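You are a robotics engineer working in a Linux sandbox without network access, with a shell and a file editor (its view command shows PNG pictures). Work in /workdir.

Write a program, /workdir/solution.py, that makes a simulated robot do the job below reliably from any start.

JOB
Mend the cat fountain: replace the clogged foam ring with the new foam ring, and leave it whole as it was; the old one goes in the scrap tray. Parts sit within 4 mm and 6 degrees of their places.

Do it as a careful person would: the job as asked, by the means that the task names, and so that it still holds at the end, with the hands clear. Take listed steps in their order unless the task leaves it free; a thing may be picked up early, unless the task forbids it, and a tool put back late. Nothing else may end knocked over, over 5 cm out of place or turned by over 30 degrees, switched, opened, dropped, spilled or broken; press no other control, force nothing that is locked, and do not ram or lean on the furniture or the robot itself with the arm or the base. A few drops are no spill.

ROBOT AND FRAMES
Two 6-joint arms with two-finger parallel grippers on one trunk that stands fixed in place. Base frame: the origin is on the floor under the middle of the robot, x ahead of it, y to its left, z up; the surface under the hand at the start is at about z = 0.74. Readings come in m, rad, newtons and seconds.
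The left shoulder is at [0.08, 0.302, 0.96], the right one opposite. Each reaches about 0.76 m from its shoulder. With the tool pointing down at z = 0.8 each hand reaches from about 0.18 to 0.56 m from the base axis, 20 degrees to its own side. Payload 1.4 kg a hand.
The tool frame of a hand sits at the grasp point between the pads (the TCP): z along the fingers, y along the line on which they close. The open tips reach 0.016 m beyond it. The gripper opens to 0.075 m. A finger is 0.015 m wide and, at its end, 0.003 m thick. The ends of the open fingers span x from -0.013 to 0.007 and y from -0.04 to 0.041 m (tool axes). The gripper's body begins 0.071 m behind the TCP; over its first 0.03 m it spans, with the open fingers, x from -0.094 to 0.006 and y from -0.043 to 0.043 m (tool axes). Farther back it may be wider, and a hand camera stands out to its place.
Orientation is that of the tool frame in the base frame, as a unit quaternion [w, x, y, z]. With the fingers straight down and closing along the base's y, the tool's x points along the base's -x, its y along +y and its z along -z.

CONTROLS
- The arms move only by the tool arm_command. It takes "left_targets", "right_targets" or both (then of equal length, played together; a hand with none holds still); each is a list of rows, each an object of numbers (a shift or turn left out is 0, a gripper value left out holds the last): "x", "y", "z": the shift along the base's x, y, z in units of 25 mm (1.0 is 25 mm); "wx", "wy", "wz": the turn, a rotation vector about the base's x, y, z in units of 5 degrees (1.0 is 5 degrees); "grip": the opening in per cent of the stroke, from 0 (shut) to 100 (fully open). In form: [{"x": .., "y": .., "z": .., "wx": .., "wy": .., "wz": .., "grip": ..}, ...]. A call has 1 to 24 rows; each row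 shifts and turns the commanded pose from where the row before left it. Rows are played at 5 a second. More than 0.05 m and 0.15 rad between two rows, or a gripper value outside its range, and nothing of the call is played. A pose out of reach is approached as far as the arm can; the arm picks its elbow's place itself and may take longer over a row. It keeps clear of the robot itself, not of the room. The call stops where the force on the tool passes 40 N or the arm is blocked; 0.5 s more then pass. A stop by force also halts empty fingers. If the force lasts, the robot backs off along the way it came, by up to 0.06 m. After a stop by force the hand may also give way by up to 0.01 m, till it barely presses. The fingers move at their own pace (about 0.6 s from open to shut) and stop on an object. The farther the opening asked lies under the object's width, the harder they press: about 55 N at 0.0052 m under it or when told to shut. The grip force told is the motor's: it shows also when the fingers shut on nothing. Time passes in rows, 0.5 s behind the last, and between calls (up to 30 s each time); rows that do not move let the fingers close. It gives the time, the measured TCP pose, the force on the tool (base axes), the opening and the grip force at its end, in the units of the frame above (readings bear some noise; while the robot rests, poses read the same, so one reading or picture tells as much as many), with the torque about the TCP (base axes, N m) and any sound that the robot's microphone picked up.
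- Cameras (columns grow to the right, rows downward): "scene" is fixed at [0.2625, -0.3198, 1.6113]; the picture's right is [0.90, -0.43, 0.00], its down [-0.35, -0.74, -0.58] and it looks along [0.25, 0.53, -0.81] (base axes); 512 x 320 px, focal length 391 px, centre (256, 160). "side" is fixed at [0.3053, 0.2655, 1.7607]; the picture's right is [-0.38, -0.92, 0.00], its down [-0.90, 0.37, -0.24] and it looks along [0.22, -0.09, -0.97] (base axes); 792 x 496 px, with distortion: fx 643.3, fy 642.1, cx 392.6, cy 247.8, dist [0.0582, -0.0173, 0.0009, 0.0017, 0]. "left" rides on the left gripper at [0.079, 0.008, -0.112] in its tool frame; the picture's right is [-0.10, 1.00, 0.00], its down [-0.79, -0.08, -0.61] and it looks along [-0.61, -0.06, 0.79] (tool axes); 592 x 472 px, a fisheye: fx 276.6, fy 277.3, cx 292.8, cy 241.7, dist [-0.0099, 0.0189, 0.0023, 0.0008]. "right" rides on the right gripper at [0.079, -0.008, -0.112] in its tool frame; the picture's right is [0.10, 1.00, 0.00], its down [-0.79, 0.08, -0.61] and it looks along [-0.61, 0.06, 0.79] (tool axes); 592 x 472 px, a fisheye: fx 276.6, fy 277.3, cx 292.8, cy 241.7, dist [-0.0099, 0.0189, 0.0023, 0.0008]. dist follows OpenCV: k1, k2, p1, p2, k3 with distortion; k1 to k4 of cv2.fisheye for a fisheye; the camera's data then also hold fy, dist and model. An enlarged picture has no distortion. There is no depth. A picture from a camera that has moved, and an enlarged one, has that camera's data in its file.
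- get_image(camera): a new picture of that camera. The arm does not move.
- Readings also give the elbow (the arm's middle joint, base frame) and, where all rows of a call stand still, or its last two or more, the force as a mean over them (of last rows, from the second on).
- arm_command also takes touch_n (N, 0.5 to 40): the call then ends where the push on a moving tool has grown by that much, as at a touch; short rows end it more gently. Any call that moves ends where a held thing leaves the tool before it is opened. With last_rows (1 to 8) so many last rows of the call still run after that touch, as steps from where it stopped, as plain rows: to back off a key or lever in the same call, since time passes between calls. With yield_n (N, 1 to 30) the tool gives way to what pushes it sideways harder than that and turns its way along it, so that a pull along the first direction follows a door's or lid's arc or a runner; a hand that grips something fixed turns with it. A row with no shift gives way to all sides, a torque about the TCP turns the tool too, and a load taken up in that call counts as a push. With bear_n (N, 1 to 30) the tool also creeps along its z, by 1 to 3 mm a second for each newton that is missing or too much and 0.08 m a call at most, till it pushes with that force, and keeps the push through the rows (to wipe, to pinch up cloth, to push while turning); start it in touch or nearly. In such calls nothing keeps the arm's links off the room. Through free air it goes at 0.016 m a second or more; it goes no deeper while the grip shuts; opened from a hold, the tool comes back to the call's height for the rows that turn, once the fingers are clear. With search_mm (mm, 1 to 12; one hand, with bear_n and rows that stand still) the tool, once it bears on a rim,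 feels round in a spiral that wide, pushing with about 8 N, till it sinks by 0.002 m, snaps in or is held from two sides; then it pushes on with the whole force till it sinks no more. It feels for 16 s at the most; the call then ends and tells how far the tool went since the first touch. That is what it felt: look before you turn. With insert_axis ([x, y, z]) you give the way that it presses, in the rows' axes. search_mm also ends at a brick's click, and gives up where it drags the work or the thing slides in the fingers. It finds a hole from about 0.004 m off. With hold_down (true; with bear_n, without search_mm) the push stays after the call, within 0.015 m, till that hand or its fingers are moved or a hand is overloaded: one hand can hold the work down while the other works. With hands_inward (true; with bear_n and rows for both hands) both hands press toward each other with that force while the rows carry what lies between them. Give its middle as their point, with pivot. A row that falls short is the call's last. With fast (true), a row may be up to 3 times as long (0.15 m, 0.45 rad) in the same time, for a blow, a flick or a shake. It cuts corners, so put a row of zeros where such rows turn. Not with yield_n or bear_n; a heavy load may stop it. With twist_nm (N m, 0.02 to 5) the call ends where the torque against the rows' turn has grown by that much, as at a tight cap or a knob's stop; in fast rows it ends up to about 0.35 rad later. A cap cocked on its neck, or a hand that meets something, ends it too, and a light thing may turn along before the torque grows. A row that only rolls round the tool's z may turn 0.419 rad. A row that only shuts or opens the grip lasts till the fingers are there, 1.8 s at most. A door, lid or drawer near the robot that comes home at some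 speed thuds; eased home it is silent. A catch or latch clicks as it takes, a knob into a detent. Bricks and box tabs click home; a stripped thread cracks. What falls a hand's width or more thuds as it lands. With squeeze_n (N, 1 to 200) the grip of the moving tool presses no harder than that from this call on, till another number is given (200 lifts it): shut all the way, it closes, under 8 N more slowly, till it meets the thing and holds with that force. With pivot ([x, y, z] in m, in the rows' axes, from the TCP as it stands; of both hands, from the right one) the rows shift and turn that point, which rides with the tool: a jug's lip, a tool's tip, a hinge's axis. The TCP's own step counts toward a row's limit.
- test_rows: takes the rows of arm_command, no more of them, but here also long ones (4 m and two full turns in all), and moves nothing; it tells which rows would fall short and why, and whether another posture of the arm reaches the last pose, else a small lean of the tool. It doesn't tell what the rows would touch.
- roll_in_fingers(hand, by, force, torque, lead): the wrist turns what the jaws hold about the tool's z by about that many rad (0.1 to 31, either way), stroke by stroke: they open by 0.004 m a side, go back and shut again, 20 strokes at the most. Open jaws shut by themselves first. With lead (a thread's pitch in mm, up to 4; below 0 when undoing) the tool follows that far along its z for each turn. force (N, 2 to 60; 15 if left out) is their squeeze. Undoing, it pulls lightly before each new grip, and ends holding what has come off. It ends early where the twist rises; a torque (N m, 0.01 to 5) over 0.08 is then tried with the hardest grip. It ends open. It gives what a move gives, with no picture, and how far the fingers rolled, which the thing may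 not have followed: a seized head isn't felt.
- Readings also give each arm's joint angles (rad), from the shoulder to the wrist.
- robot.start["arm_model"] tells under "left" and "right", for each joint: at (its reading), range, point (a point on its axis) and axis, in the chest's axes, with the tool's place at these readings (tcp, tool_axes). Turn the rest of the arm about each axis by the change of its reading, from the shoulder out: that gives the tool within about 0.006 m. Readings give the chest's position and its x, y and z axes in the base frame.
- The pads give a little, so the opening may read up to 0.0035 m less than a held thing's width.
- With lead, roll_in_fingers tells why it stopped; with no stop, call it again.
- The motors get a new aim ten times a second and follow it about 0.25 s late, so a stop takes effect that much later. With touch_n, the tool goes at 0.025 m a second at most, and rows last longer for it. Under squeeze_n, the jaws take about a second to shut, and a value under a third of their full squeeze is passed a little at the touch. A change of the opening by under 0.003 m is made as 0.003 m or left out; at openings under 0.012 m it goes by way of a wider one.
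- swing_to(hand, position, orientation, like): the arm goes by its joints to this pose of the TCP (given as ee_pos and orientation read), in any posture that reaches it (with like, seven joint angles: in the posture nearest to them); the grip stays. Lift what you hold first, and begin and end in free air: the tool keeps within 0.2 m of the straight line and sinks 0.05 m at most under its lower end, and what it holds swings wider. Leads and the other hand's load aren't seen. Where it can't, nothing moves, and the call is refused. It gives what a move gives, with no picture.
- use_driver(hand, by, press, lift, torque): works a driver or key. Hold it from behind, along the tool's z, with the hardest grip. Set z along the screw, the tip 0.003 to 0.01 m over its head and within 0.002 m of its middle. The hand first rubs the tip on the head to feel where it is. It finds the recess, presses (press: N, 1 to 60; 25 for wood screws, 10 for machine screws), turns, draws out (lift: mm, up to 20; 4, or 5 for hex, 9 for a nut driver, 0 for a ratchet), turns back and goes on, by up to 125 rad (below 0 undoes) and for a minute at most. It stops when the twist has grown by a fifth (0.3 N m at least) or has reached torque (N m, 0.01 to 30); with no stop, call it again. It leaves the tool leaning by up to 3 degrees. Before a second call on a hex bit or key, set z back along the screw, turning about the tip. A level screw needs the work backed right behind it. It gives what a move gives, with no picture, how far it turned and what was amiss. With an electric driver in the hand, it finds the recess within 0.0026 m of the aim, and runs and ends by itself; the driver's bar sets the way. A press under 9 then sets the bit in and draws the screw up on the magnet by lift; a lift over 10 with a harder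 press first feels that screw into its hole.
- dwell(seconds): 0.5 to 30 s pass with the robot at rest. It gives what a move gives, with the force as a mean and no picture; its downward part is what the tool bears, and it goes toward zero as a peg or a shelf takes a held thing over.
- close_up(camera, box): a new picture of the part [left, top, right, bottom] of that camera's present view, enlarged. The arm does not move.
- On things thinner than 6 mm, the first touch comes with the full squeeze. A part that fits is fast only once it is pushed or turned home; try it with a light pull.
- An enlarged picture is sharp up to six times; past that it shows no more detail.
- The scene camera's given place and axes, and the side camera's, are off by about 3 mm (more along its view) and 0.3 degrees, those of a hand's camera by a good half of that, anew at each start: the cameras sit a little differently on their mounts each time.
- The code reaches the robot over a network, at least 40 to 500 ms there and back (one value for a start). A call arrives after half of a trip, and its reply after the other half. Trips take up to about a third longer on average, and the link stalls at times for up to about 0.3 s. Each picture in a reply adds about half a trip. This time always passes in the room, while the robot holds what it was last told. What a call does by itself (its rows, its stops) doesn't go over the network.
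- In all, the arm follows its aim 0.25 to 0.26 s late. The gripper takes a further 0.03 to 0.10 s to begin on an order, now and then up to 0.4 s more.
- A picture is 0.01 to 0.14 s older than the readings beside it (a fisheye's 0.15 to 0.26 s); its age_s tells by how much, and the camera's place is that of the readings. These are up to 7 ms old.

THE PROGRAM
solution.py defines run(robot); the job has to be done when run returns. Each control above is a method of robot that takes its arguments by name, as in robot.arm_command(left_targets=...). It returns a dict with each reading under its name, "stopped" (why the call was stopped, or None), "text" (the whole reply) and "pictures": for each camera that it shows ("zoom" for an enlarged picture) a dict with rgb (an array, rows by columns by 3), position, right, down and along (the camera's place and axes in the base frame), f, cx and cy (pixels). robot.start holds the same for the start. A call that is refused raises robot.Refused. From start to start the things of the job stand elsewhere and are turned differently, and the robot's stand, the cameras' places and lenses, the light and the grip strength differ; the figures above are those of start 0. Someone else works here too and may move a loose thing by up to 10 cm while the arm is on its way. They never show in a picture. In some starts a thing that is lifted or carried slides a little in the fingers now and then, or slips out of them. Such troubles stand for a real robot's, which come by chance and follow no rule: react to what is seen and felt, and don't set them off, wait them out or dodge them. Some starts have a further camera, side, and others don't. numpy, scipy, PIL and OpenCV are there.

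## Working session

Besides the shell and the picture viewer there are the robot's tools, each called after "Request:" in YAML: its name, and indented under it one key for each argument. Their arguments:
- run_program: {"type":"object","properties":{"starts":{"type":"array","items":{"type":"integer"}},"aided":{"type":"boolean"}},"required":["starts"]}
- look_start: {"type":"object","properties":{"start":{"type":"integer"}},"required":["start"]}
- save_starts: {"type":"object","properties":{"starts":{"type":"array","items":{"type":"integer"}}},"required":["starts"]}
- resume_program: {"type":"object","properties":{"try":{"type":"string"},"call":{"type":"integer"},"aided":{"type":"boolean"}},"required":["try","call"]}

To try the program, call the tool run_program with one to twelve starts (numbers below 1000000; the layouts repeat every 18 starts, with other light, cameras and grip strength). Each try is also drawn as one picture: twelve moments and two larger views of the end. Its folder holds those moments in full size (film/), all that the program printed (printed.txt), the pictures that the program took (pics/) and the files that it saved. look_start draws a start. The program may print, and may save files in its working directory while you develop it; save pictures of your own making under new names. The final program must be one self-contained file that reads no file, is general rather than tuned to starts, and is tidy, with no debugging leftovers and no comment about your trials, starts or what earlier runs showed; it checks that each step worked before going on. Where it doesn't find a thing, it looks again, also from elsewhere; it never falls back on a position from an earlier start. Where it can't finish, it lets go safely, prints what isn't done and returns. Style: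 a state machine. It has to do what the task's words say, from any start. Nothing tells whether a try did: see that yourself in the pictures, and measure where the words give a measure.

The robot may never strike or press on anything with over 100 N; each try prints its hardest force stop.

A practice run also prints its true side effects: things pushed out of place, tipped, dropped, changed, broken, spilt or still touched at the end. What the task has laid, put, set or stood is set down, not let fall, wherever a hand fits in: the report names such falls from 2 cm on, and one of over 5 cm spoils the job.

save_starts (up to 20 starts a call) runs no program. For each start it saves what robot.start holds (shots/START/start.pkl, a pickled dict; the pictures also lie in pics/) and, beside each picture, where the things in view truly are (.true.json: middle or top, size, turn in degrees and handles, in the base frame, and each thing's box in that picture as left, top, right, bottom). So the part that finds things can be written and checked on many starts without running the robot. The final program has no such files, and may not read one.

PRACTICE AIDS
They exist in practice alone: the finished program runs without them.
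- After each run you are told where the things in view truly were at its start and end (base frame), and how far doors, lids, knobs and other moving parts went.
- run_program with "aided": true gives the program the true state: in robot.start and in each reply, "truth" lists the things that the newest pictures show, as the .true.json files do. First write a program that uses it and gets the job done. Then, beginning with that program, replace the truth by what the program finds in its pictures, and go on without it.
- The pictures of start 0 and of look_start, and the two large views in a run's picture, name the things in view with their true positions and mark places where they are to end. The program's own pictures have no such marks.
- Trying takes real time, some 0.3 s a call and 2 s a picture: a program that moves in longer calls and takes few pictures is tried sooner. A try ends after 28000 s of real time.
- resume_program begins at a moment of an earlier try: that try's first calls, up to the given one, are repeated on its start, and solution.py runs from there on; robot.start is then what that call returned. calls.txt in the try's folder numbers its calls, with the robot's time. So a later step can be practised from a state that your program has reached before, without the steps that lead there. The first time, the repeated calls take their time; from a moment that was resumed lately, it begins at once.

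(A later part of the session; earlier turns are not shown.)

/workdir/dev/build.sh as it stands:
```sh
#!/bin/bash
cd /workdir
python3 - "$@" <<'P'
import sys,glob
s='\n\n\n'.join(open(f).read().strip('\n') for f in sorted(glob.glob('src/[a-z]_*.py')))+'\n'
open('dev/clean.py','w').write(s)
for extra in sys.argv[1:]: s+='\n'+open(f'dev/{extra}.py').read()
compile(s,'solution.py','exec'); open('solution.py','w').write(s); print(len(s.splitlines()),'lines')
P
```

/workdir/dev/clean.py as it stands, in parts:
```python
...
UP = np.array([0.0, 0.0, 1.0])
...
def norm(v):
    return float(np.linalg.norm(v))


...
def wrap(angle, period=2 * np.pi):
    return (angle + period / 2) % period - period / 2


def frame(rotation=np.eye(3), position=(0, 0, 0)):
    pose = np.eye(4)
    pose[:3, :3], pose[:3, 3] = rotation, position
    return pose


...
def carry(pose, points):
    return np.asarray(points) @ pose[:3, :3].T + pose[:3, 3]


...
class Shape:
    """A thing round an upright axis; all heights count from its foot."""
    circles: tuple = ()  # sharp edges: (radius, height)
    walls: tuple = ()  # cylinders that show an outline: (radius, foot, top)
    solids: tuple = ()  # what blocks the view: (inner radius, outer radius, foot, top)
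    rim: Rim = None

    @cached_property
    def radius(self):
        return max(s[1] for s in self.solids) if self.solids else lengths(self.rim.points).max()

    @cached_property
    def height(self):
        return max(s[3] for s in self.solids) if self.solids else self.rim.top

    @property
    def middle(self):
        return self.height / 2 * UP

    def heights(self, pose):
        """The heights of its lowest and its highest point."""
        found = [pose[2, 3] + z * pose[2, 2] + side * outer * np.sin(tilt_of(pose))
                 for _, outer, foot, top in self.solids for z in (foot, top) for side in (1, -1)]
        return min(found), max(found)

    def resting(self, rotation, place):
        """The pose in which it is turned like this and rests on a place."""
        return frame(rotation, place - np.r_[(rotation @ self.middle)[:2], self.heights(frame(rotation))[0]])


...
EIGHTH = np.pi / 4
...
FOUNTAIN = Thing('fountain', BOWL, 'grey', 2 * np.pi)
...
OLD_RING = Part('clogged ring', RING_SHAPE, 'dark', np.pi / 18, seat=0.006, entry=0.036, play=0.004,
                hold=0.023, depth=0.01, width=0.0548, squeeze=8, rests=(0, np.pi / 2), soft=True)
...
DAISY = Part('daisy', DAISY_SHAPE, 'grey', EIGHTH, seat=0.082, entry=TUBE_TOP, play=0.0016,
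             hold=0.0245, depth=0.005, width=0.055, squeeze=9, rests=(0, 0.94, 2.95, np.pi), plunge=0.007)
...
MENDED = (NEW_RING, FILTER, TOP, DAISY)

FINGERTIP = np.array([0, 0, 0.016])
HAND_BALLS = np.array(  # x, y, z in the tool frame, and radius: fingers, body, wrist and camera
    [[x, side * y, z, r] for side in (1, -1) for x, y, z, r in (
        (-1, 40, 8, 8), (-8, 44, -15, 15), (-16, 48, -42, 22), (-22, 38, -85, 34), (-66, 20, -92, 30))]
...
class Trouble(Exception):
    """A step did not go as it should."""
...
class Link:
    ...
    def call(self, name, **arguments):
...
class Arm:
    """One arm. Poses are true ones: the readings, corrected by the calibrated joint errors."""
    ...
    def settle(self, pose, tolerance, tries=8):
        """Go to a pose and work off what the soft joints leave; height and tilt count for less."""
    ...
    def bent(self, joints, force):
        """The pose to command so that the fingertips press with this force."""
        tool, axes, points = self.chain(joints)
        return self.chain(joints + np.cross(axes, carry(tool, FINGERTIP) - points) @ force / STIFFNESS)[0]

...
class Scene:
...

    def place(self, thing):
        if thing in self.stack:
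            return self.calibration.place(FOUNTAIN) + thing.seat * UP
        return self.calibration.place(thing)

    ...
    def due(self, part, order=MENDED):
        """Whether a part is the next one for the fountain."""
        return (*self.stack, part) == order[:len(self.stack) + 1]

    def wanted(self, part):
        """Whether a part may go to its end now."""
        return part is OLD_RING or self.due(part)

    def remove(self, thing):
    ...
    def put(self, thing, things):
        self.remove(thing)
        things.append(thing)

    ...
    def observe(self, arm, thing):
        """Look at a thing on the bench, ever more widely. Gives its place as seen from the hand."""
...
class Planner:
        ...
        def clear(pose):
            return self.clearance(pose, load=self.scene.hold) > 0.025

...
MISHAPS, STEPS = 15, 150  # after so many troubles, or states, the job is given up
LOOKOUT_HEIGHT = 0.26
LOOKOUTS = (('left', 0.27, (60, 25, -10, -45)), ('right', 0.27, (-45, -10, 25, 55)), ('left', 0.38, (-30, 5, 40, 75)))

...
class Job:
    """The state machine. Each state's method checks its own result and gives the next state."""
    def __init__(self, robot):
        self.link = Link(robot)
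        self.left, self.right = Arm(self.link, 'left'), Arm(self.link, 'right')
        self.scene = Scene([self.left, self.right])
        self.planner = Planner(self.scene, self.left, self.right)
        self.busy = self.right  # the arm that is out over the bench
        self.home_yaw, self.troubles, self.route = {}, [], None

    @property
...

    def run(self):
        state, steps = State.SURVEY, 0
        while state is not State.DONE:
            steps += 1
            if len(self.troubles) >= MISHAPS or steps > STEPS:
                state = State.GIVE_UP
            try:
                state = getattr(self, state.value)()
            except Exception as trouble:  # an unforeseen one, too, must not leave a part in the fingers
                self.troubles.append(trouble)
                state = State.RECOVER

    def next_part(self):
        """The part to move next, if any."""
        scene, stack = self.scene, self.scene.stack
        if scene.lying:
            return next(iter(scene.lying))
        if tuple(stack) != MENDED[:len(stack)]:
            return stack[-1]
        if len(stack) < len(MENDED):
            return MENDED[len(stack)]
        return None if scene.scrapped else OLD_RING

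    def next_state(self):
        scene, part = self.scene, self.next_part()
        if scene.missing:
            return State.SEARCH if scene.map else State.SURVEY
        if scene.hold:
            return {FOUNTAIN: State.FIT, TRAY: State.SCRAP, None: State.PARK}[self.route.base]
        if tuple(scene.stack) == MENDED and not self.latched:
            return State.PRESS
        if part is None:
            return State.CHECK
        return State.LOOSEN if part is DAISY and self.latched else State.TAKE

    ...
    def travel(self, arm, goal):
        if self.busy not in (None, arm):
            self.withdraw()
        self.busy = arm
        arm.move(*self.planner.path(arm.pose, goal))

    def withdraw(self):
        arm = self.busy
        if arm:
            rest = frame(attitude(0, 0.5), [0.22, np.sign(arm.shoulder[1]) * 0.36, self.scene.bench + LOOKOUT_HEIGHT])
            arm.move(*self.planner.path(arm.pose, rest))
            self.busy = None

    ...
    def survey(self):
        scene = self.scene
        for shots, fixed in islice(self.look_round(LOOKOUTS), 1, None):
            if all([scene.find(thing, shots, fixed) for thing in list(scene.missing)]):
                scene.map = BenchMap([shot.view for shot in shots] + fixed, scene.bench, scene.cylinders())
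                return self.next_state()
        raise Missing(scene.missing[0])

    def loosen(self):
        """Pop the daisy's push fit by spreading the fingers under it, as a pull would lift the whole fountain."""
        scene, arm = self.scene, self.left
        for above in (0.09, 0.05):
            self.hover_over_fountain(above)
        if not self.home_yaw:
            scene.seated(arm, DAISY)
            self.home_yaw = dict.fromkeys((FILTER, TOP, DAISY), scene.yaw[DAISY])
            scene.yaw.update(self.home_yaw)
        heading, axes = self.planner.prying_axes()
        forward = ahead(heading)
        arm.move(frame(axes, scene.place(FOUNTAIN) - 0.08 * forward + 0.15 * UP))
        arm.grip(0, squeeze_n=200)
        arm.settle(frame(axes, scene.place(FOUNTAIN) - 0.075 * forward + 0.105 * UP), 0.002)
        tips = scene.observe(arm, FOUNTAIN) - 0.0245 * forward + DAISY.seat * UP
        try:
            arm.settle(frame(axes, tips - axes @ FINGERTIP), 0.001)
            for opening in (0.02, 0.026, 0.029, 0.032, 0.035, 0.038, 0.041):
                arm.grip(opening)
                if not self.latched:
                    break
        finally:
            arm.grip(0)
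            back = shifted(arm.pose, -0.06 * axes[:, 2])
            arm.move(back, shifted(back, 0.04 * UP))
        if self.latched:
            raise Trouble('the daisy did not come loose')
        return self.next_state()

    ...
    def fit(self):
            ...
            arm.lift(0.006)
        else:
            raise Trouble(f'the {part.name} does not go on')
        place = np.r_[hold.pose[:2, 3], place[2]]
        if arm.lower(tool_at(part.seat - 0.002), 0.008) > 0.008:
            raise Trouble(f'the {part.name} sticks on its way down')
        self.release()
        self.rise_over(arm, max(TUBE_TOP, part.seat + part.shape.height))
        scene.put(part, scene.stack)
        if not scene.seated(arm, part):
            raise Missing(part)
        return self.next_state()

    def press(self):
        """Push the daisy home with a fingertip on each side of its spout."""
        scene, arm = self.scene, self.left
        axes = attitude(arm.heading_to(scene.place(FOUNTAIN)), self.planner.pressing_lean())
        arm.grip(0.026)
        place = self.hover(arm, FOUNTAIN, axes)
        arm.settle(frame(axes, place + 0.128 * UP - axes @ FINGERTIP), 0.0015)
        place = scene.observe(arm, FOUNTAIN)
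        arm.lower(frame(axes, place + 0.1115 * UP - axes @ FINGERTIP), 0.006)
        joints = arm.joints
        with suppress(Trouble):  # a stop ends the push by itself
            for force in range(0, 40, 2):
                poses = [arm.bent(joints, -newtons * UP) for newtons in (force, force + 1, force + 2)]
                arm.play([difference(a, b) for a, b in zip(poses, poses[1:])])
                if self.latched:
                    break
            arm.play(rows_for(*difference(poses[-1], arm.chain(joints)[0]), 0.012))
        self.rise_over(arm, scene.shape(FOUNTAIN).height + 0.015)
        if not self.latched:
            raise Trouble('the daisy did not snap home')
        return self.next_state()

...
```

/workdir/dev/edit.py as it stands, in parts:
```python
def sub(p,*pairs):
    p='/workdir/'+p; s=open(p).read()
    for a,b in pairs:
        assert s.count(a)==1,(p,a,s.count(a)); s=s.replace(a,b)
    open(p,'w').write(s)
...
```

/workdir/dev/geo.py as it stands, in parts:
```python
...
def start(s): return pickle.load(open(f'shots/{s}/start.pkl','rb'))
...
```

```bash
cd /workdir && cat src/g_plan.py; cat dev/edit.py
```

```text
# ---------------------------------------------------------------- planning

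LEANS = np.radians([20, 12, 28, 35, 42, 49])
SWINGS = np.radians([0, 15, -15, 30, -30, 50, -50, 70, -70, 90, -90])
LEAST_LEAN = np.radians(-25)
MOST_ASKEW = np.radians(92)  # a part that is let go with more tilt falls on its head
HOVER = 0.04  # of the TCP over a thing's top
SPARE, LEAST_SPARE = 0.02, 0.002  # the reach that is kept in hand
TRUNK = ((0.155, 0.845), (0.11, 1.0))  # the robot's own steps: how far ahead they end, and their heights
TRUNK_SIDE = 0.45
BRINK = 0.13  # nearer to the bench's edge than this, a part that falls may roll off
MARGINS = (0.008, 0.002)  # the gap that the hand keeps to other things, and the least that will do


def grasp_of(part, heading, lean):
    """The tool's pose in a part's own frame, for gripping it."""
    axes = attitude(heading, lean)
    return frame(axes, part.hold * UP - axes @ part.pads)


@cache
def all_grasps(part):
    leans = np.arange(-180, 180, 10) if part.small else np.arange(-20, 41, 10)
    return np.array([grasp_of(part, heading, lean)
                     for heading in np.radians(np.arange(0, 360, 10)) for lean in np.radians(leans)])


def stretched(tool):
    return np.pi - tilt_of(tool) > max(LEANS) - 0.05


def askew(grasp):
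    """The tilt that a part keeps if it is gripped like this and turned upright as far as the hand can."""
    return lean_of(grasp) - np.clip(lean_of(grasp), LEAST_LEAN, max(LEANS) + 0.02)


def rise_at(part, base):
    """How far a part is lifted to come free of what it stands in or on."""
    return TUBE_TOP + 0.02 - part.seat if base is FOUNTAIN else 0.05


@dataclass
class Route:
    """How a part is gripped and where it is put: in the fountain, in the tray or (base None) on the bench."""
    arm: Arm
    grasp: np.ndarray
    goal: np.ndarray
    base: Thing = None
    rough: bool = False  # the part is gripped anyhow, only to bring it to a handier place


class Planner:
    """Chooses hand poses, paths and parking spots that are within reach and clear of everything."""

    def __init__(self, scene, left, right):
        self.scene, self.left, self.right = scene, left, right
        self.margin = MARGINS[0]
        self.bad_spots = []  # no part is parked on these: (centre, radius, height)

    def clearance(self, tool, but=(), load=None):
        """The gap (m) that the hand, and the part it carries, leave to the robot and the things."""
        scene = self.scene
        centres, radii = carry(tool, HAND_BALLS[:, :3]), HAND_BALLS[:, 3]
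        if load:
            rim = carry(tool @ load.grip, circle(load.part.shape.radius, 0, 12))
            centres, radii = np.vstack([centres, rim, rim.mean(0)]), np.r_[radii, np.zeros(13)]
        things = [(lengths((centres - c)[:, :2]) - r, h) for c, r, h in scene.cylinders(but)]
        if scene.map:
            things.append((cell_value(scene.map.gap, centres), UNKNOWN_HEIGHT))
        things += [(np.maximum(centres[:, 0] - front, abs(centres[:, 1]) - TRUNK_SIDE), top - scene.bench)
                   for front, top in TRUNK]
        asides, heights = map(np.array, zip(*things))
        return (np.hypot(asides.clip(0), (centres[:, 2] - scene.bench - heights[:, None]).clip(0)) - radii).min()

    def path(self, start, goal):
        """Waypoints that lead to the goal, no higher than the things in the way call for."""
        def clear(pose):
            return self.clearance(pose, load=self.scene.hold) > 0.025

        rises = np.arange(0, 0.2, 0.015)
        ends = [next(filter(clear, (shifted(end, rise * UP) for rise in rises)), end) for end in (start, goal)]
        for level in min(end[2, 3] for end in ends) + rises:
            first, last = (shifted(end, max(level - end[2, 3], 0) * UP) for end in ends)
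            shift, spin = difference(first, last)
            between = (frame(turn(t * spin) @ first[:3, :3], first[:3, 3] + t * shift) for t in np.linspace(0, 1, 20))
            if all(map(clear, between)):
                break
        return first, last, goal

    def nearest_arm(self, place):
        return min((self.left, self.right), key=lambda arm: norm(place - arm.shoulder))

    def workable(self, arm, tool, but, rise):
        """Whether the hand has room at a pose and can come down to it from rise (m) above."""
        spare = LEAST_SPARE if stretched(tool) and arm is self.nearest_arm(tool[:3, 3]) else SPARE
        lowest = (carry(tool, HAND_BALLS[:, :3])[:, 2] - HAND_BALLS[:, 3])[HAND_BALLS[:, 3] > 0.018].min()
        return (lowest > self.scene.bench + 0.004 and self.clearance(tool, but) > self.margin
                and arm.reaches(tool, spare) and arm.reaches(shifted(tool, rise * UP), spare * 0.6))

    def placing(self, arm, part, grasp, place, base=None, but=()):
        """A pose in which a part that is gripped like this can stand at a place, or None."""
        for heading in arm.heading_to(place) + SWINGS:
            rotation = turn(heading * UP) @ turn([0, askew(grasp), 0]) @ turn(-heading_of(grasp) * UP)
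            pose = part.shape.resting(rotation, place)
            if self.workable(arm, pose @ grasp, (part, base, *but), rise_at(part, base)):
                return pose
        return None

    def ending(self, arm, part, grasp, but=()):
        """A route that takes a part straight to its end, or None."""
        if abs(askew(grasp)) > 0.1 or part is not OLD_RING and arm is not self.left:
            return None
        if part is OLD_RING:
            base, place = TRAY, self.tray_spot(arm, stretched(grasp))
        else:
            base, place = FOUNTAIN, self.scene.place(FOUNTAIN) + part.seat * UP
        goal = self.placing(arm, part, grasp, place, base, but)
        return None if goal is None else Route(arm, grasp, goal, base)

    def tray_spot(self, arm, far):
        """Where the ring is to stand in the tray: in the middle, or at the near side if the tray is far."""
        tray = self.scene.pose(TRAY)
        way = tray[:3, :3].T @ ahead(arm.heading_to(tray[:3, 3]))
        short = np.min((TRAY_SIZE / 2 - RING_SHAPE.radius - 0.011) / (abs(way[:2]) + 1e-6))
        return carry(tray, TRAY_FLOOR * UP - far * short * way)

    def grasps(self, part):
        """Ways to grip a part where it is, as (arm, grasp); the hubs' flats lie between the daisy's petals."""
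        pose, base = self.scene.pose(part), FOUNTAIN if part in self.scene.stack else None
        for lean in LEANS:
            for arm in (self.left,) if base else (self.left, self.right):
                radial = arm.heading_to(pose[:3, 3]) - self.scene.yaw[part]
                flats = sorted(wrap(EIGHTH / 2 - radial, EIGHTH) + EIGHTH * np.arange(-1, 2), key=abs)
                for swing in (*flats[:2] * (part.shape is not RING_SHAPE), *SWINGS):
                    grasp = grasp_of(part, radial + swing, lean) @ frame(position=(0, 0, part.plunge))
                    if self.workable(arm, pose @ grasp, (part, base), rise_at(part, base)):
                        yield arm, grasp
                        break

    def rescues(self, part):
        """Ways to grip a lying part, as (arm, grasp); a ring counts as lying whichever way up offers some."""
        lying = self.scene.lying
        if part.shape is RING_SHAPE and not any(self.cross_grasps(part, lying[part])):
            lying[part] = lying[part] @ RING_OVER
        return islice(self.cross_grasps(part, lying[part]), 8)

    def cross_grasps(self, part, pose):
        """Ways to grip a part across a diameter, by choice a level one, and to right it; the best first."""
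        grasps = all_grasps(part)
        tools, rest = pose @ grasps, abs(askew(grasps))
        slant = abs(tools[:, 2, 1])
        fair = (tools[:, 2, 2] < -0.64) & (rest < np.clip(tilt_of(pose) - 0.6, 0.01, MOST_ASKEW))
        fair &= slant < (0.2 if part.small else 0.75)
        cost = 5 * rest + 3 * slant + abs(lean_of(grasps) - 0.35) + abs(lean_of(tools) - 0.35) / 2
        return ((arm, grasp) for grasp in grasps[fair][cost[fair].argsort()] for arm in (self.left, self.right)
                if self.gets_at(arm, pose @ grasp, part, pose))

    def gets_at(self, arm, tool, part, pose):
        """Whether the hand can get to a part that lies in a pose, on the bench or on, against or in something."""
        beds = self.scene.near(carry(pose, part.shape.middle), part.shape.radius)
        return arm.spans(tool) and self.fits_in(tool) and self.workable(arm, tool, (part, *beds), 0.05)

    def fits_in(self, tool):
        """Whether the hand is clear of the fountain, also inside the bowl; the fingertips may just land on it."""
        body = HAND_BALLS[HAND_BALLS[:, 2] < -0.07]
        points = carry(tool, np.vstack([FINGER_CORNERS, body[:, :3]])) + 0.009 * UP - self.scene.place(FOUNTAIN)
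        off, radii = lengths(points[:, :2]), np.r_[np.full(len(FINGER_CORNERS), self.margin / 2), body[:, 3]]
        return all(np.all(np.hypot(np.maximum(off - outer, inner - off).clip(0), (points[:, 2] - top).clip(0)) > radii)
                   for inner, outer, _, top in self.scene.shape(FOUNTAIN).solids)

    def fetching(self, part):
        """A rough route that brings a small lying part to where a proper grip can get at it."""
        pose = self.scene.lying[part]
        middle, head, foot = carry(pose, [part.shape.middle, part.hold * UP, 0.004 * UP])
        choices = ((arm, aim, attitude(arm.heading_to(aim) + swing, lean))
                   for aim in ((middle,) if middle[2] < head[2] else (head, foot))
                   for lean in (*LEANS, 0) for arm in (self.left, self.right) for swing in SWINGS)
        tools = ((arm, frame(axes, aim - axes @ part.pads)) for arm, aim, axes in choices)
        for arm, tool in islice(((arm, tool) for arm, tool in tools if self.gets_at(arm, tool, part, pose)), 3):
            grasp = inverse(pose) @ tool
            for place in islice(self.spots(arm, part, [], 0.06), 12):
                for swing in arm.heading_to(place) - heading_of(tool) + SWINGS:
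                    goal = part.shape.resting(turn(swing * UP) @ pose[:3, :3], place)
                    if self.workable(arm, goal @ grasp, [part], 0.05) and self.can_be_righted(part, goal):
                        return Route(arm, grasp, goal, rough=True)
        raise Trouble(f'no way was found to fetch the {part.name}')

    def can_be_righted(self, part, pose):
        """Whether a part that is let go in a pose comes to stand, or lies so that it can be taken further."""
        rest = part.toppled(pose)
        sides = [rest, rest @ RING_OVER] if part.shape is RING_SHAPE else [rest]
        return any(tilt_of(side) < 0.1 or any(self.cross_grasps(part, side)) for side in sides)

    def viewpoints(self, place, swing):
        """Up to two arms and poses for a close look at a place: from in front, and from aside."""
        for swings, nearest in (((0,), 0), ((swing, -swing, swing / 2, -swing / 2), 0.04)):
            choices = ((arm, arm.heading_to(place) + each, back) for back in np.arange(nearest, 0.3, 0.04)
                       for arm in (self.left, self.right) for each in swings)
            for arm, heading, back in choices:
                pose = frame(attitude(heading, 0.2 + 2 * back), place + 0.13 * UP - back * ahead(heading))
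                if self.clearance(pose) > 0.02 and arm.reaches(pose, LEAST_SPARE):
                    yield arm, pose
                    break

    def route(self, part, park, grasps):
        """A route with one of these grasps: to the part's end, or to a spot if it must wait or can't get there."""
        tried = []
        for arm, grasp in grasps:
            tried.append((arm, grasp))
            route = self.parking(arm, part, grasp) if park else self.ending(arm, part, grasp)
            if route:
                return route
        on_bench = part in self.scene.standing or part in self.scene.lying
        for anywhere in [False] * (not park) + [True] * (not on_bench):
            for arm, grasp in tried:
                route = self.parking(arm, part, grasp, anywhere)
                if route:
                    return route
        raise Trouble(f'no way was found to move the {part.name}')

    def next_move(self, part):
        """The part to take, and its route: this part if the hand has room there, or else one that is in the way."""
        scene, middle = self.scene, carry(self.scene.pose(part), part.shape.middle)
        beds = scene.near(middle, part.shape.radius) if part in scene.lying else ()
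        others = [other for other in scene.near(middle, 0.085) if isinstance(other, Part) and other not in (part, *beds)]
        others.sort(key=lambda other: norm(scene.place(other) - middle) - other.shape.radius)
        for self.margin in MARGINS:
            with suppress(Trouble):
                grasps = self.rescues(part) if part in scene.lying else self.grasps(part)
                return part, self.route(part, not scene.wanted(part), grasps)
            if part in scene.lying and part.small:
                with suppress(Trouble):
                    return part, self.fetching(part)
            self.bad_spots.append((middle, 0.08, 0))
            for other in others:
                with suppress(Trouble):
                    return other, self.route(other, other is not OLD_RING, self.grasps(other))
        raise Trouble(f'no way was found to move the {part.name}')

    def spots(self, arm, part, taken, elbow_room):
        """Free places to put a part, the handiest first; elbow_room (m) is how much more room is worth having."""
        scene = self.scene
        room = scene.map.room - 0.01
        for centre, radius, _ in scene.cylinders([part]) + taken + self.bad_spots:
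            room = np.minimum(room, lengths(CELLS - centre[:2]) - radius - 0.015)
        spare = room - max(part.shape.radius, 0.04)
        goal = scene.place(TRAY if part is OLD_RING else FOUNTAIN)
        next_arm = self.nearest_arm(goal) if part is OLD_RING else self.left
        reach = np.max([lengths(CELLS - each.shoulder[:2]) for each in (arm, next_arm)], axis=0)
        awkward = 2 * abs(reach - 0.32) if part.small else abs(reach - 0.42)
        risky = 5 * (BRINK - scene.map.inland).clip(0)
        cost = lengths(CELLS - goal[:2]) + awkward + risky - 4 * spare.clip(None, elbow_room)
        cost[(spare < 0) | (reach > 0.62)] = np.inf
        for _ in range(40):
            cell = np.unravel_index(cost.argmin(), cost.shape)
            if np.isinf(cost[cell]):
                return
            yield np.r_[CELLS[cell], scene.bench]
            cost[disc(CELLS[cell], 0.03)] = np.inf

    def parking(self, arm, part, grasp, anywhere=False):
        """A route to a spot, by choice one from which the part can go on to its end; room is left for larger parts."""
        gone = MENDED if part is OLD_RING else (part,)

        @cache
        def can_end(hand, each, lean):
            return bool(self.ending(hand, each, grasp_of(each, 0, lean), gone))

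        def goes_on(each, goal):
            return self.can_be_righted(each, goal) and any(
                self.placing(hand, each, grasp_of(each, 0, lean), goal[:3, 3], but=gone) is not None
                for lean in LEANS for hand in (self.left, self.right) if can_end(hand, each, lean))

        taken = []
        for each in (*(other for other in (TOP, FILTER) if other in self.scene.stack and other is not part), part):
            spots = self.spots(arm, each, taken, 0.06 if askew(grasp) else 0.025)
            goal = next((goal for goal in (self.placing(arm, each, grasp, spot) for spot in spots)
                         if goal is not None and (anywhere or goes_on(each, goal))), None)
            if goal is None:
                return None
            taken.append((goal[:3, 3], max(each.shape.radius, 0.04), each.shape.height))
        return Route(arm, grasp, goal)

    def fitting_yaw(self, hold, home):
        """The yaw to give a held part in the fountain: the one it had, or one that looks the same."""
        arm, part = hold.arm, hold.part
        place = self.scene.place(FOUNTAIN) + part.seat * UP
        radial = yaw_of(hold.pose) + wrap(arm.heading_to(place) - heading_of(arm.pose))
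        home = radial if home is None else radial + wrap(home - radial)
        alike = sorted(home + part.symmetry * np.arange(-18, 19), key=lambda yaw: abs(yaw - radial))
        for yaw in ([home] if abs(home - radial) < 1 else []) + alike[:9]:
            if self.workable(arm, hold.tool_for(upright(place, yaw)), [FOUNTAIN], rise_at(part, FOUNTAIN)):
                return yaw
        raise Trouble(f'the {part.name} cannot be brought over the fountain')

    def pressing_lean(self):
        """The least lean at which the hand reaches the daisy's top."""
        top = self.scene.place(FOUNTAIN) + 0.15 * UP
        heading = self.left.heading_to(top)
        return next((lean for lean in sorted(LEANS) if self.left.reaches(frame(attitude(heading, lean), top), SPARE)),
                    max(LEANS))

    def prying_axes(self):
        """The hand's heading and axes for spreading its fingers between the top and the daisy."""
        place = self.scene.place(FOUNTAIN)
        for heading in self.left.heading_to(place) + np.radians([0, 20, -20, 40, -40, 60, -60, 80, -80]):
            for roll in (1, -1):
                axes = attitude(heading, np.radians(66)) @ turn(roll * np.pi / 2 * UP)
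                poses = [frame(axes, place - back * ahead(heading) + up * UP)
                         for back, up in ((0.04, 0.09), (0.1, 0.115))]
                if all(self.workable(self.left, pose, [FOUNTAIN], 0.04) for pose in poses):
                    return heading, axes
        raise Trouble('the hand finds no room beside the daisy')
def sub(p,*pairs):
    p='/workdir/'+p; s=open(p).read()
    for a,b in pairs:
        assert s.count(a)==1,(p,a,s.count(a)); s=s.replace(a,b)
    open(p,'w').write(s)
def between(p,a,b,new):
    p='/workdir/'+p; s=open(p).read(); i=s.index(a); j=s.index(b,i) if b else len(s)
    open(p,'w').write(s[:i]+new+s[j:])
```

```bash
cd /workdir && cp -r src src_final_v1 && cd dev && python3 - <<'P'
from edit import *
sub('src/b_parts.py',("FINGERTIP = np.array([0, 0, 0.016])\n","FINGERTIP = np.array([0, 0, 0.016])\nTIP_CORNER = np.array([0.006, 0, 0.016])  # what touches first when the hand leans forward\n"))
sub('src/d_arm.py',("np.cross(axes, carry(tool, FINGERTIP) - points) @ force","np.cross(axes, carry(tool, TIP_CORNER) - points) @ force"))
sub('src/f_scene.py',("        return part is OLD_RING or self.due(part)\n","        return part is OLD_RING or self.due(part) or self.whole\n"),
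("""    def place(self, thing):
        if thing in self.stack:""","""    @property
    def whole(self):
        return tuple(self.stack) == MENDED

    def place(self, thing):
        if thing in self.stack:"""))
sub('src/h_job.py',
("LOOKOUT_HEIGHT = 0.26\n","MOST_TURN, FITTINGS = np.radians(4.5), 3  # a daisy that is turned more is fitted anew, so many times in all\nLOOKOUT_HEIGHT = 0.26\n"),
("        self.home_yaw, self.troubles, self.route = {}, [], None\n","        self.home_yaw, self.troubles, self.fitted, self.route = {}, [], [], None\n"),
("""    def run(self):
        state, steps""","""    @property
    def daisy_turned(self):
        \"\"\"Whether the daisy on the whole fountain was last seen turned from how it was.\"\"\"
        return self.scene.whole and abs(wrap(self.scene.yaw[DAISY] - self.home_yaw[DAISY], EIGHTH)) > MOST_TURN

    def run(self):
        state, steps"""),
("        if tuple(stack) != MENDED[:len(stack)]:\n","        if tuple(stack) != MENDED[:len(stack)] or self.daisy_turned and self.fitted.count(DAISY) < FITTINGS:\n"),
("        if tuple(scene.stack) == MENDED and not self.latched:\n","        if scene.whole and part is not DAISY and not self.latched:\n"),
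("""        scene.put(part, scene.stack)
        if not scene.seated""","""        scene.put(part, scene.stack)
        self.fitted.append(part)
        if not scene.seated"""),
('''        """Push the daisy home with a fingertip on each side of its spout."""''','''        """Push the daisy home with a fingertip on each side of its spout; off centre, it would tilt and jam."""'''),
("""        arm.settle(frame(axes, place + 0.128 * UP - axes @ FINGERTIP), 0.0015)
        place = scene.observe(arm, FOUNTAIN)
        arm.lower(frame(axes, place + 0.1115 * UP - axes @ FINGERTIP), 0.006)
""","""        arm.settle(frame(axes, place + 0.128 * UP - axes @ TIP_CORNER), 0.0015)
        touch = frame(axes, scene.observe(arm, FOUNTAIN) + 0.111 * UP - axes @ TIP_CORNER)
        if arm.lower(touch, 0.006, firmness=2) > 0.005:
            raise Trouble('the fingertips did not get down to the daisy')
"""),
("""                if self.latched:
                    break
            arm.play(rows_for""","""                if self.latched or norm((arm.pose - touch)[:2, 3]) > 0.012:
                    break
            arm.play(rows_for"""),
("""        self.withdraw()
        print('The fountain is mended and the clogged ring is in the scrap tray.')
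""","""        if self.next_part():
            return self.next_state()
        self.withdraw()
        print('The fountain is mended and the clogged ring is in the scrap tray.')
        if self.daisy_turned:
            print('Not done: turn the daisy back to how it was.')
"""))
P
cat > presstest.py <<'P'
# ---- press experiment (development only)
def _daisy(job):
    r=job.link.call('get_image',camera='left')
    t=[t for t in r.get('truth') or [] if 'daisy' in t['name']]
    return t[0] if t else dict(yaw=0,tilt=-1,centre=[0,0,0])
_play=Arm.play; _OUT=[]; _ON=[0]; _lower=Arm.lower
def play(self,rows):
    _play(self,rows)
    if _ON[0]:
        job=_J[0]
        if job.latched: _OUT.append('SNAP %.0f c%d'%(self.push,2*_ON[0])); _ON[0]=0; return
        if _ON[0] in (6,10,14): _OUT.append('%.0f t%d'%(self.push,_daisy(job)['tilt']))
        _ON[0]+=1
def lower(self,pose,*a,**k):
    left=_lower(self,pose,*a,**k); _OUT.append('left %.1f off %.1f F%.0f'%(1e3*left,1e3*norm((self.pose-pose)[:2,3]),self.push)); _ON[0]=1; return left
Arm.play=play; Arm.lower=lower
def run(robot):
    try:
        job=Job(robot); _J.append(job); job.survey()
        for k in range(6):
            if job.latched: job.loosen()
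            d0=_daisy(job); _OUT.clear()
            with suppress(Trouble): job.press()
            _ON[0]=0; d1=_daisy(job)
            print(' | '.join(_OUT),'| yaw %+d tilt %d'%(d1['yaw']-d0['yaw'],d1['tilt']))
    except Exception: print(traceback.format_exc()[-500:])
    finally:
        LOG.append(dict(kind='start',n=0,start={k:v for k,v in robot.start.items()}))
        pickle.dump(LOG,open('log.pkl','wb'))
P
cd .. && dev/build.sh probe presstest && awk 'length>120' dev/clean.py
```

```text
2194 lines
        self.tool_at_rest = chest @ frame(Rotation.from_matrix(np.array(model['tool_axes']).T).as_matrix(), model['tcp'])
        """Play rows of (shift, rotation vector). A row that falls short ends a call, so the rest follows in the next."""
        others = [other for other in scene.near(middle, 0.085) if isinstance(other, Part) and other not in (part, *beds)]
```

Request:
run_program:
  starts: [155,156,150,153,149,161]
  aided: true

```text
start 155: the program ran to its end; ended at 472 s after 338 calls; force stops 0; side effects: none; picture: runs/053_start155/film.png
truly, at the start (base frame, m): cat fountain bowl middle [0.536, 0.091, 0.789], turned -91.0 degrees; new foam ring middle [0.374, -0.009, 0.754], turned -155.0 degrees; fountain top middle [0.536, 0.091, 0.812], turned -91.0 degrees; daisy spout middle [0.536, 0.091, 0.839], turned -91.0 degrees; scrap top [0.575, -0.11, 0.744], turned -90.0 degrees; label middle [0.529, -0.3, 0.815], turned -90.0 degrees; scrap tray middle [0.575, -0.11, 0.752], turned -90.0 degrees; label feeder middle [0.566, -0.3, 0.777], turned -90.0 degrees
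truly, at the end (base frame, m): cat fountain bowl middle [0.537, 0.091, 0.789], turned -91.0 degrees; new foam ring middle [0.374, -0.009, 0.754], turned -155.0 degrees; fountain top middle [0.538, 0.09, 0.812], turned -91.0 degrees; daisy spout middle [0.537, 0.091, 0.839], turned -92.0 degrees; scrap top [0.575, -0.11, 0.744], turned -90.0 degrees; scrap tray middle [0.575, -0.11, 0.752], turned -90.0 degrees; leaflet middle [0.843, 0.028, 0.873], turned -76.0 degrees; mailer left front ear middle [0.393, -0.537, 0.741], turned to -0.0 degrees (shut 90.0, open 0.0); label middle [0.529, -0.3, 0.815], turned -90.0 degrees; mailer left inner wall middle [0.49, -0.446, 0.741], turned to 0.0 degrees (shut 90.0, open 0.0); mailer left wall top middle [0.49, -0.485, 0.741], turned to -0.0 degrees (shut 90.0, open 0.0); mailer left outer wall middle [0.49, -0.525, 0.741], turned to 0.0 degrees (shut 90.0, open 0.0); label feeder middle [0.566, -0.3, 0.777], turned -90.0 degrees; mailer front wall middle [0.392, -0.66, 0.741], turned to 0.0 degrees (shut 90.0, open 0.0)
truly, parts that move: mailer left front ear turns from 90 (shut) to 0 (open) degrees: -0 at the start, -0 to -0 on the way, -0 at the end; mailer left inner wall turns from 90 (shut) to 0 (open) degrees: 0 at the start, 0 to 0 on the way, 0 at the end; mailer left wall top turns from 90 (shut) to 0 (open) degrees: -0 at the start, -0 to -0 on the way, -0 at the end; mailer left outer wall turns from 90 (shut) to 0 (open) degrees: 0 at the start, 0 to 0 on the way, 0 at the end; mailer front wall turns from 90 (shut) to 0 (open) degrees: 0 at the start, 0 to 0 on the way, 0 at the end; mailer right front ear turns from 90 (shut) to 0 (open) degrees: -0 at the start, -0 to -0 on the way, -0 at the end; mailer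 left back ear turns from 90 (shut) to 0 (open) degrees: 0 at the start, 0 to 0 on the way, 0 at the end
left 0.3 off 0.2 F8 | 15 t0 | 23 t0 | SNAP 26 c22 | yaw +1 tilt 0
left 0.6 off 1.1 F4 | 14 t0 | 22 t0 | SNAP 26 c24 | yaw +1 tilt 0
left 0.4 off 0.4 F6 | 13 t0 | 21 t0 | SNAP 25 c24 | yaw -1 tilt 0
left 0.5 off 0.8 F3 | 14 t0 | 24 t0 | SNAP 24 c22 | yaw +0 tilt 0
left 0.5 off 0.1 F4 | 16 t0 | 22 t0 | SNAP 25 c22 | yaw +1 tilt 0
left 0.4 off 1.2 F1 | 13 t0 | 21 t0 | SNAP 25 c24 | yaw +0 tilt 0

start 156: the program ran to its end; ended at 420 s after 330 calls; force stops 0; side effects: none; picture: runs/053_start156/film.png
truly, at the start (base frame, m): cat fountain bowl middle [0.469, 0.206, 0.789], turned -107.0 degrees; new foam ring middle [0.399, -0.014, 0.754], turned -69.0 degrees; fountain top middle [0.469, 0.206, 0.812], turned -107.0 degrees; daisy spout middle [0.469, 0.206, 0.839], turned -107.0 degrees; scrap top [0.696, -0.025, 0.744], turned -45.0 degrees; rain roof middle [0.074, 0.513, 0.758], turned 45.0 degrees
truly, at the end (base frame, m): cat fountain bowl middle [0.47, 0.205, 0.789], turned -107.0 degrees; new foam ring middle [0.399, -0.014, 0.754], turned -69.0 degrees; fountain top middle [0.47, 0.206, 0.812], turned -107.0 degrees; daisy spout middle [0.47, 0.205, 0.839], turned -111.0 degrees; scrap top [0.696, -0.025, 0.744], turned -45.0 degrees; leaflet middle [0.785, 0.288, 0.873], turned -52.0 degrees; scrap tray middle [0.696, -0.025, 0.752], turned -45.0 degrees
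left 0.6 off 1.5 F2 | 14 t0 | 21 t0 | SNAP 26 c26 | yaw +0 tilt 0
left 0.4 off 0.6 F2 | 12 t0 | 20 t0 | SNAP 24 c26 | yaw +0 tilt 0
left -0.1 off 0.8 F3 | 12 t0 | 20 t0 | SNAP 27 c28 | yaw +0 tilt 0
left 0.5 off 0.4 F2 | 14 t0 | 21 t0 | SNAP 27 c28 | yaw -1 tilt 0
left 0.4 off 1.7 F3 | 12 t0 | 20 t0 | SNAP 27 c28 | yaw +0 tilt 0
left 0.2 off 0.5 F1 | 13 t0 | 21 t0 | SNAP 26 c26 | yaw +0 tilt 0

start 150: the program ran to its end; ended at 345 s after 334 calls; force stops 0; side effects: none; picture: runs/053_start150/film.png
truly, at the start (base frame, m): cat fountain bowl middle [0.48, 0.386, 0.789], turned -94.0 degrees; new foam ring middle [0.39, 0.134, 0.754], turned 37.0 degrees; fountain top middle [0.48, 0.386, 0.812], turned -94.0 degrees; daisy spout middle [0.48, 0.386, 0.839], turned -94.0 degrees; scrap top [0.475, -0.01, 0.744], turned -90.0 degrees; label middle [0.429, -0.2, 0.815], turned -90.0 degrees; mailer left inner wall middle [0.39, -0.346, 0.741], turned to 0.0 degrees (shut 90.0, open 0.0); label feeder middle [0.466, -0.2, 0.777], turned -90.0 degrees; mailer left wall top middle [0.39, -0.385, 0.741], turned to -0.0 degrees (shut 90.0, open 0.0); mailer left outer wall middle [0.39, -0.425, 0.741], turned to 0.0 degrees (shut 90.0, open 0.0); mailer left back ear middle [0.487, -0.437, 0.741], turned to 0.0 degrees (shut 90.0, open 0.0); mailer left front ear middle [0.293, -0.437, 0.741], turned to -0.0 degrees (shut 90.0, open 0.0); mailer left lid wing middle [0.585, -0.446, 0.741], turned to 0.0 degrees (shut 90.0, open 0.0); mailer middle [0.39, -0.56, 0.741], turned -90.0 degrees; mailer back wall middle [0.488, -0.56, 0.741], turned to -0.0 degrees (shut 90.0, open 0.0); mailer front wall middle [0.292, -0.56, 0.741], turned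 to 0.0 degrees (shut 90.0, open 0.0)
truly, at the end (base frame, m): cat fountain bowl middle [0.481, 0.387, 0.789], turned -94.0 degrees; new foam ring middle [0.39, 0.134, 0.754], turned 37.0 degrees; fountain top middle [0.481, 0.387, 0.812], turned -94.0 degrees; daisy spout middle [0.481, 0.387, 0.839], turned -81.0 degrees; scrap top [0.475, -0.01, 0.744], turned -90.0 degrees; leaflet middle [0.696, 0.355, 0.873], turned -87.0 degrees; mailer left front ear middle [0.293, -0.437, 0.741], turned to -0.0 degrees (shut 90.0, open 0.0); mailer left inner wall middle [0.39, -0.346, 0.741], turned to 0.0 degrees (shut 90.0, open 0.0); mailer left wall top middle [0.39, -0.385, 0.741], turned to -0.0 degrees (shut 90.0, open 0.0); mailer left outer wall middle [0.39, -0.425, 0.741], turned to 0.0 degrees (shut 90.0, open 0.0); label middle [0.429, -0.2, 0.815], turned -90.0 degrees; mailer front wall middle [0.292, -0.56, 0.741], turned to 0.0 degrees (shut 90.0, open 0.0); label feeder middle [0.466, -0.2, 0.777], turned -90.0 degrees; mailer middle [0.39, -0.56, 0.741], turned -90.0 degrees; mailer left back ear middle [0.487, -0.437, 0.741], turned to 0.0 degrees (shut 90.0, open 0.0); mailer back wall middle [0.488, -0.56, 0.741], turned to -0.0 degrees (shut 90.0, open 0.0)
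truly, parts that move: mailer left inner wall turns from 90 (shut) to 0 (open) degrees: 0 at the start, 0 to 0 on the way, 0 at the end; mailer left wall top turns from 90 (shut) to 0 (open) degrees: -0 at the start, -0 to -0 on the way, -0 at the end; mailer left outer wall turns from 90 (shut) to 0 (open) degrees: 0 at the start, 0 to 0 on the way, 0 at the end; mailer left back ear turns from 90 (shut) to 0 (open) degrees: 0 at the start, 0 to 0 on the way, 0 at the end; mailer left front ear turns from 90 (shut) to 0 (open) degrees: -0 at the start, -0 to -0 on the way, -0 at the end; mailer left lid wing turns from 90 (shut) to 0 (open) degrees: 0 at the start, 0 to 0 on the way, 0 at the end; mailer back wall turns from 90 (shut) to 0 (open) degrees: -0 at the start, -0 to -0 on the way, -0 at the end; mailer front wall turns from 90 (shut) to 0 (open) degrees: 0 at the start, 0 to 0 on the way, 0 at the end
left -0.7 off 0.3 F0 | 12 t0 | 22 t0 | SNAP 23 c24 | yaw +0 tilt 0
left 0.4 off 0.5 F6 | 14 t0 | 20 t1 | SNAP 22 c22 | yaw -3 tilt 0
left 0.6 off 0.4 F4 | 14 t0 | 21 t1 | SNAP 22 c22 | yaw +0 tilt 0
left 0.7 off 0.3 F6 | 16 t0 | SNAP 23 c20 | yaw +1 tilt 0
left 0.4 off 0.6 F4 | 14 t0 | 21 t0 | SNAP 25 c24 | yaw +0 tilt 0
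left 0.6 off 0.3 F3 | 12 t0 | 20 t1 | SNAP 22 c22 | yaw +1 tilt 0

start 153: the program ran to its end; ended at 394 s after 343 calls; force stops 0; side effects: none; picture: runs/053_start153/film.png
truly, at the start (base frame, m): cat fountain bowl middle [0.553, 0.237, 0.789], turned -32.0 degrees; new foam ring middle [0.388, -0.01, 0.754], turned -23.0 degrees; fountain top middle [0.553, 0.237, 0.812], turned -32.0 degrees; daisy spout middle [0.553, 0.237, 0.839], turned -32.0 degrees; scrap top [0.525, -0.01, 0.744], turned -90.0 degrees; label middle [0.479, -0.2, 0.815], turned -90.0 degrees; scrap tray middle [0.525, -0.01, 0.752], turned -90.0 degrees; label feeder middle [0.516, -0.2, 0.777], turned -90.0 degrees; mailer left inner wall middle [0.44, -0.346, 0.741], turned to 0.0 degrees (shut 90.0, open 0.0)
truly, at the end (base frame, m): cat fountain bowl middle [0.555, 0.237, 0.789], turned -32.0 degrees; new foam ring middle [0.388, -0.01, 0.754], turned -23.0 degrees; fountain top middle [0.555, 0.237, 0.812], turned -32.0 degrees; daisy spout middle [0.555, 0.237, 0.839], turned -32.0 degrees; scrap top [0.525, -0.01, 0.744], turned -90.0 degrees; leaflet middle [0.804, 0.196, 0.873], turned -95.0 degrees; mailer left front ear middle [0.343, -0.437, 0.741], turned to -0.0 degrees (shut 90.0, open 0.0); scrap tray middle [0.525, -0.01, 0.752], turned -90.0 degrees; mailer left inner wall middle [0.44, -0.346, 0.741], turned to 0.0 degrees (shut 90.0, open 0.0); mailer left wall top middle [0.44, -0.385, 0.741], turned to -0.0 degrees (shut 90.0, open 0.0); mailer left outer wall middle [0.44, -0.425, 0.741], turned to 0.0 degrees (shut 90.0, open 0.0); label middle [0.479, -0.2, 0.815], turned -90.0 degrees; mailer front wall middle [0.342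, -0.56, 0.741], turned to 0.0 degrees (shut 90.0, open 0.0); mailer middle [0.44, -0.56, 0.741], turned -90.0 degrees; label feeder middle [0.516, -0.2, 0.777], turned -90.0 degrees; mailer left back ear middle [0.537, -0.437, 0.741], turned to 0.0 degrees (shut 90.0, open 0.0)
truly, parts that move: mailer left inner wall turns from 90 (shut) to 0 (open) degrees: 0 at the start, 0 to 0 on the way, 0 at the end; mailer left front ear turns from 90 (shut) to 0 (open) degrees: -0 at the start, -0 to -0 on the way, -0 at the end; mailer left wall top turns from 90 (shut) to 0 (open) degrees: -0 at the start, -0 to -0 on the way, -0 at the end; mailer left outer wall turns from 90 (shut) to 0 (open) degrees: 0 at the start, 0 to 0 on the way, 0 at the end; mailer front wall turns from 90 (shut) to 0 (open) degrees: 0 at the start, 0 to 0 on the way, 0 at the end; mailer left back ear turns from 90 (shut) to 0 (open) degrees: 0 at the start, 0 to 0 on the way, 0 at the end; mailer right front ear turns from 90 (shut) to 0 (open) degrees: -0 at the start, -0 to -0 on the way, -0 at the end; mailer right outer wall turns from 90 (shut) to 0 (open) degrees: 0 at the start, 0 to 0 on the way, 0 at the end
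left 0.7 off 0.9 F6 | 17 t0 | SNAP 19 c14 | yaw +0 tilt 0
left 0.8 off 1.8 F3 | 15 t0 | SNAP 22 c20 | yaw +1 tilt 0
left 0.7 off 0.8 F7 | 19 t0 | SNAP 20 c14 | yaw +0 tilt 0
left 0.7 off 0.3 F6 | 16 t0 | SNAP 19 c16 | yaw +0 tilt 0
left 0.5 off 0.8 F4 | 16 t0 | SNAP 21 c18 | yaw +0 tilt 0
left 2.5 off 0.1 F3 | 14 t0 | 20 t0 | SNAP 24 c22 | yaw +0 tilt 0

start 149: the program ran to its end; ended at 338 s after 302 calls; force stops 0; side effects: none; picture: runs/053_start149/film.png
truly, at the start (base frame, m): cat fountain bowl middle [0.447, 0.286, 0.789], turned -108.0 degrees; new foam ring middle [0.338, -0.045, 0.754], turned 28.0 degrees; fountain top middle [0.447, 0.286, 0.812], turned -108.0 degrees; daisy spout middle [0.447, 0.286, 0.839], turned -108.0 degrees; scrap top [0.463, -0.03, 0.744], turned 88.0 degrees; label middle [0.479, -0.3, 0.815], turned -90.0 degrees; label feeder middle [0.516, -0.3, 0.777], turned -90.0 degrees; mailer left inner wall middle [0.44, -0.446, 0.741], turned to 0.0 degrees (shut 90.0, open 0.0); mailer left wall top middle [0.44, -0.485, 0.741], turned to -0.0 degrees (shut 90.0, open 0.0); mailer left outer wall middle [0.44, -0.525, 0.741], turned to 0.0 degrees (shut 90.0, open 0.0); mailer left front ear middle [0.343, -0.537, 0.741], turned to -0.0 degrees (shut 90.0, open 0.0); mailer left back ear middle [0.537, -0.537, 0.741], turned to 0.0 degrees (shut 90.0, open 0.0); scrap tray middle [0.463, -0.03, 0.752], turned 88.0 degrees; mailer left lid wing middle [0.635, -0.546, 0.741], turned to 0.0 degrees (shut 90.0, open 0.0); mailer middle [0.44, -0.66, 0.741], turned -90.0 degrees; mailer front wall middle [0.342, -0.66, 0.741], turned to 0.0 degrees (shut 90.0, open 0.0)
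truly, at the end (base frame, m): cat fountain bowl middle [0.448, 0.286, 0.789], turned -108.0 degrees; new foam ring middle [0.338, -0.045, 0.754], turned 28.0 degrees; fountain top middle [0.448, 0.286, 0.812], turned -108.0 degrees; daisy spout middle [0.448, 0.286, 0.839], turned -119.0 degrees; scrap top [0.463, -0.03, 0.744], turned 88.0 degrees; label middle [0.479, -0.3, 0.815], turned -90.0 degrees; mailer left front ear middle [0.343, -0.537, 0.741], turned to -0.0 degrees (shut 90.0, open 0.0); mailer left inner wall middle [0.44, -0.446, 0.741], turned to 0.0 degrees (shut 90.0, open 0.0); leaflet middle [0.787, 0.202, 0.873], turned -105.0 degrees; scrap tray middle [0.463, -0.03, 0.752], turned 88.0 degrees; mailer left wall top middle [0.44, -0.485, 0.741], turned to -0.0 degrees (shut 90.0, open 0.0); label feeder middle [0.516, -0.3, 0.777], turned -90.0 degrees; mailer left outer wall middle [0.44, -0.525, 0.741], turned to 0.0 degrees (shut 90.0, open 0.0); mailer front wall middle [0.342, -0.66, 0.741], turned to 0.0 degrees (shut 90.0, open 0.0); mailer left back ear middle [0.537, -0.537, 0.741], turned to 0.0 degrees (shut 90.0, open 0.0); mailer middle [0.44, -0.66, 0.741], turned -90.0 degrees
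truly, parts that move: mailer left inner wall turns from 90 (shut) to 0 (open) degrees: 0 at the start, 0 to 0 on the way, 0 at the end; mailer left wall top turns from 90 (shut) to 0 (open) degrees: -0 at the start, -0 to -0 on the way, -0 at the end; mailer left outer wall turns from 90 (shut) to 0 (open) degrees: 0 at the start, 0 to 0 on the way, 0 at the end; mailer left front ear turns from 90 (shut) to 0 (open) degrees: -0 at the start, -0 to -0 on the way, -0 at the end; mailer left back ear turns from 90 (shut) to 0 (open) degrees: 0 at the start, 0 to 0 on the way, 0 at the end; mailer left lid wing turns from 90 (shut) to 0 (open) degrees: 0 at the start, 0 to 0 on the way, 0 at the end; mailer front wall turns from 90 (shut) to 0 (open) degrees: 0 at the start, 0 to 0 on the way, 0 at the end; mailer right front ear turns from 90 (shut) to 0 (open) degrees: -0 at the start, -0 to -0 on the way, -0 at the end
left 0.7 off 0.2 F6 | 16 t0 | SNAP 18 c14 | yaw +0 tilt 0
left 0.4 off 0.5 F9 | SNAP 18 c10 | yaw +0 tilt 0
left 0.4 off 1.2 F7 | 16 t0 | SNAP 17 c14 | yaw +0 tilt 0
left 0.3 off 0.3 F4 | 14 t0 | SNAP 17 c16 | yaw +0 tilt 0
left 0.3 off 0.3 F3 | 14 t0 | SNAP 17 c16 | yaw +0 tilt 0
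left 0.1 off 0.1 F1 | 13 t0 | SNAP 16 c16 | yaw +0 tilt 0

start 161: the program ran to its end; ended at 361 s after 342 calls; force stops 0; side effects: none; picture: runs/053_start161/film.png
truly, at the start (base frame, m): cat fountain bowl middle [0.551, 0.154, 0.789], turned -42.0 degrees; new foam ring middle [0.337, -0.013, 0.754], turned -10.0 degrees; fountain top middle [0.551, 0.154, 0.812], turned -42.0 degrees; daisy spout middle [0.551, 0.154, 0.839], turned -42.0 degrees; scrap top [0.497, -0.097, 0.744], turned -109.0 degrees; scrap tray middle [0.497, -0.097, 0.752], turned -109.0 degrees
truly, at the end (base frame, m): cat fountain bowl middle [0.553, 0.153, 0.789], turned -42.0 degrees; new foam ring middle [0.337, -0.013, 0.754], turned -10.0 degrees; fountain top middle [0.553, 0.154, 0.812], turned -43.0 degrees; daisy spout middle [0.553, 0.153, 0.839], turned -36.0 degrees; scrap top [0.497, -0.097, 0.744], turned -109.0 degrees; leaflet middle [0.826, 0.127, 0.873], turned -93.0 degrees; scrap tray middle [0.497, -0.097, 0.752], turned -109.0 degrees; label middle [0.479, -0.4, 0.815], turned -90.0 degrees; label feeder middle [0.516, -0.4, 0.777], turned -90.0 degrees; mailer left inner wall middle [0.44, -0.546, 0.741], turned to 0.0 degrees (shut 90.0, open 0.0); mailer left front ear middle [0.343, -0.637, 0.741], turned to -0.0 degrees (shut 90.0, open 0.0); mailer left wall top middle [0.44, -0.585, 0.741], turned to -0.0 degrees (shut 90.0, open 0.0); mailer left outer wall middle [0.44, -0.625, 0.741], turned to 0.0 degrees (shut 90.0, open 0.0)
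truly, parts that move: mailer left inner wall turns from 90 (shut) to 0 (open) degrees: 0 at the start, 0 to 0 on the way, 0 at the end; mailer left front ear turns from 90 (shut) to 0 (open) degrees: -0 at the start, -0 to -0 on the way, -0 at the end; mailer left wall top turns from 90 (shut) to 0 (open) degrees: -0 at the start, -0 to -0 on the way, -0 at the end; mailer left outer wall turns from 90 (shut) to 0 (open) degrees: 0 at the start, 0 to 0 on the way, 0 at the end; mailer front wall turns from 90 (shut) to 0 (open) degrees: 0 at the start, 0 to 0 on the way, 0 at the end; mailer left back ear turns from 90 (shut) to 0 (open) degrees: 0 at the start, 0 to 0 on the way, 0 at the end
left 0.7 off 1.4 F5 | 17 t0 | SNAP 20 c16 | yaw +0 tilt 0
left 0.1 off 0.6 F3 | 14 t0 | SNAP 17 c16 | yaw +1 tilt 0
left 0.7 off 0.8 F3 | 14 t0 | SNAP 19 c18 | yaw +0 tilt 0
left 1.1 off 1.1 F0 | 14 t0 | SNAP 19 c18 | yaw +0 tilt 0
left 0.4 off 1.0 F6 | 18 t1 | SNAP 20 c14 | yaw +1 tilt 0
left 0.5 off 1.2 F3 | 15 t0 | SNAP 18 c16 | yaw +0 tilt 0
```

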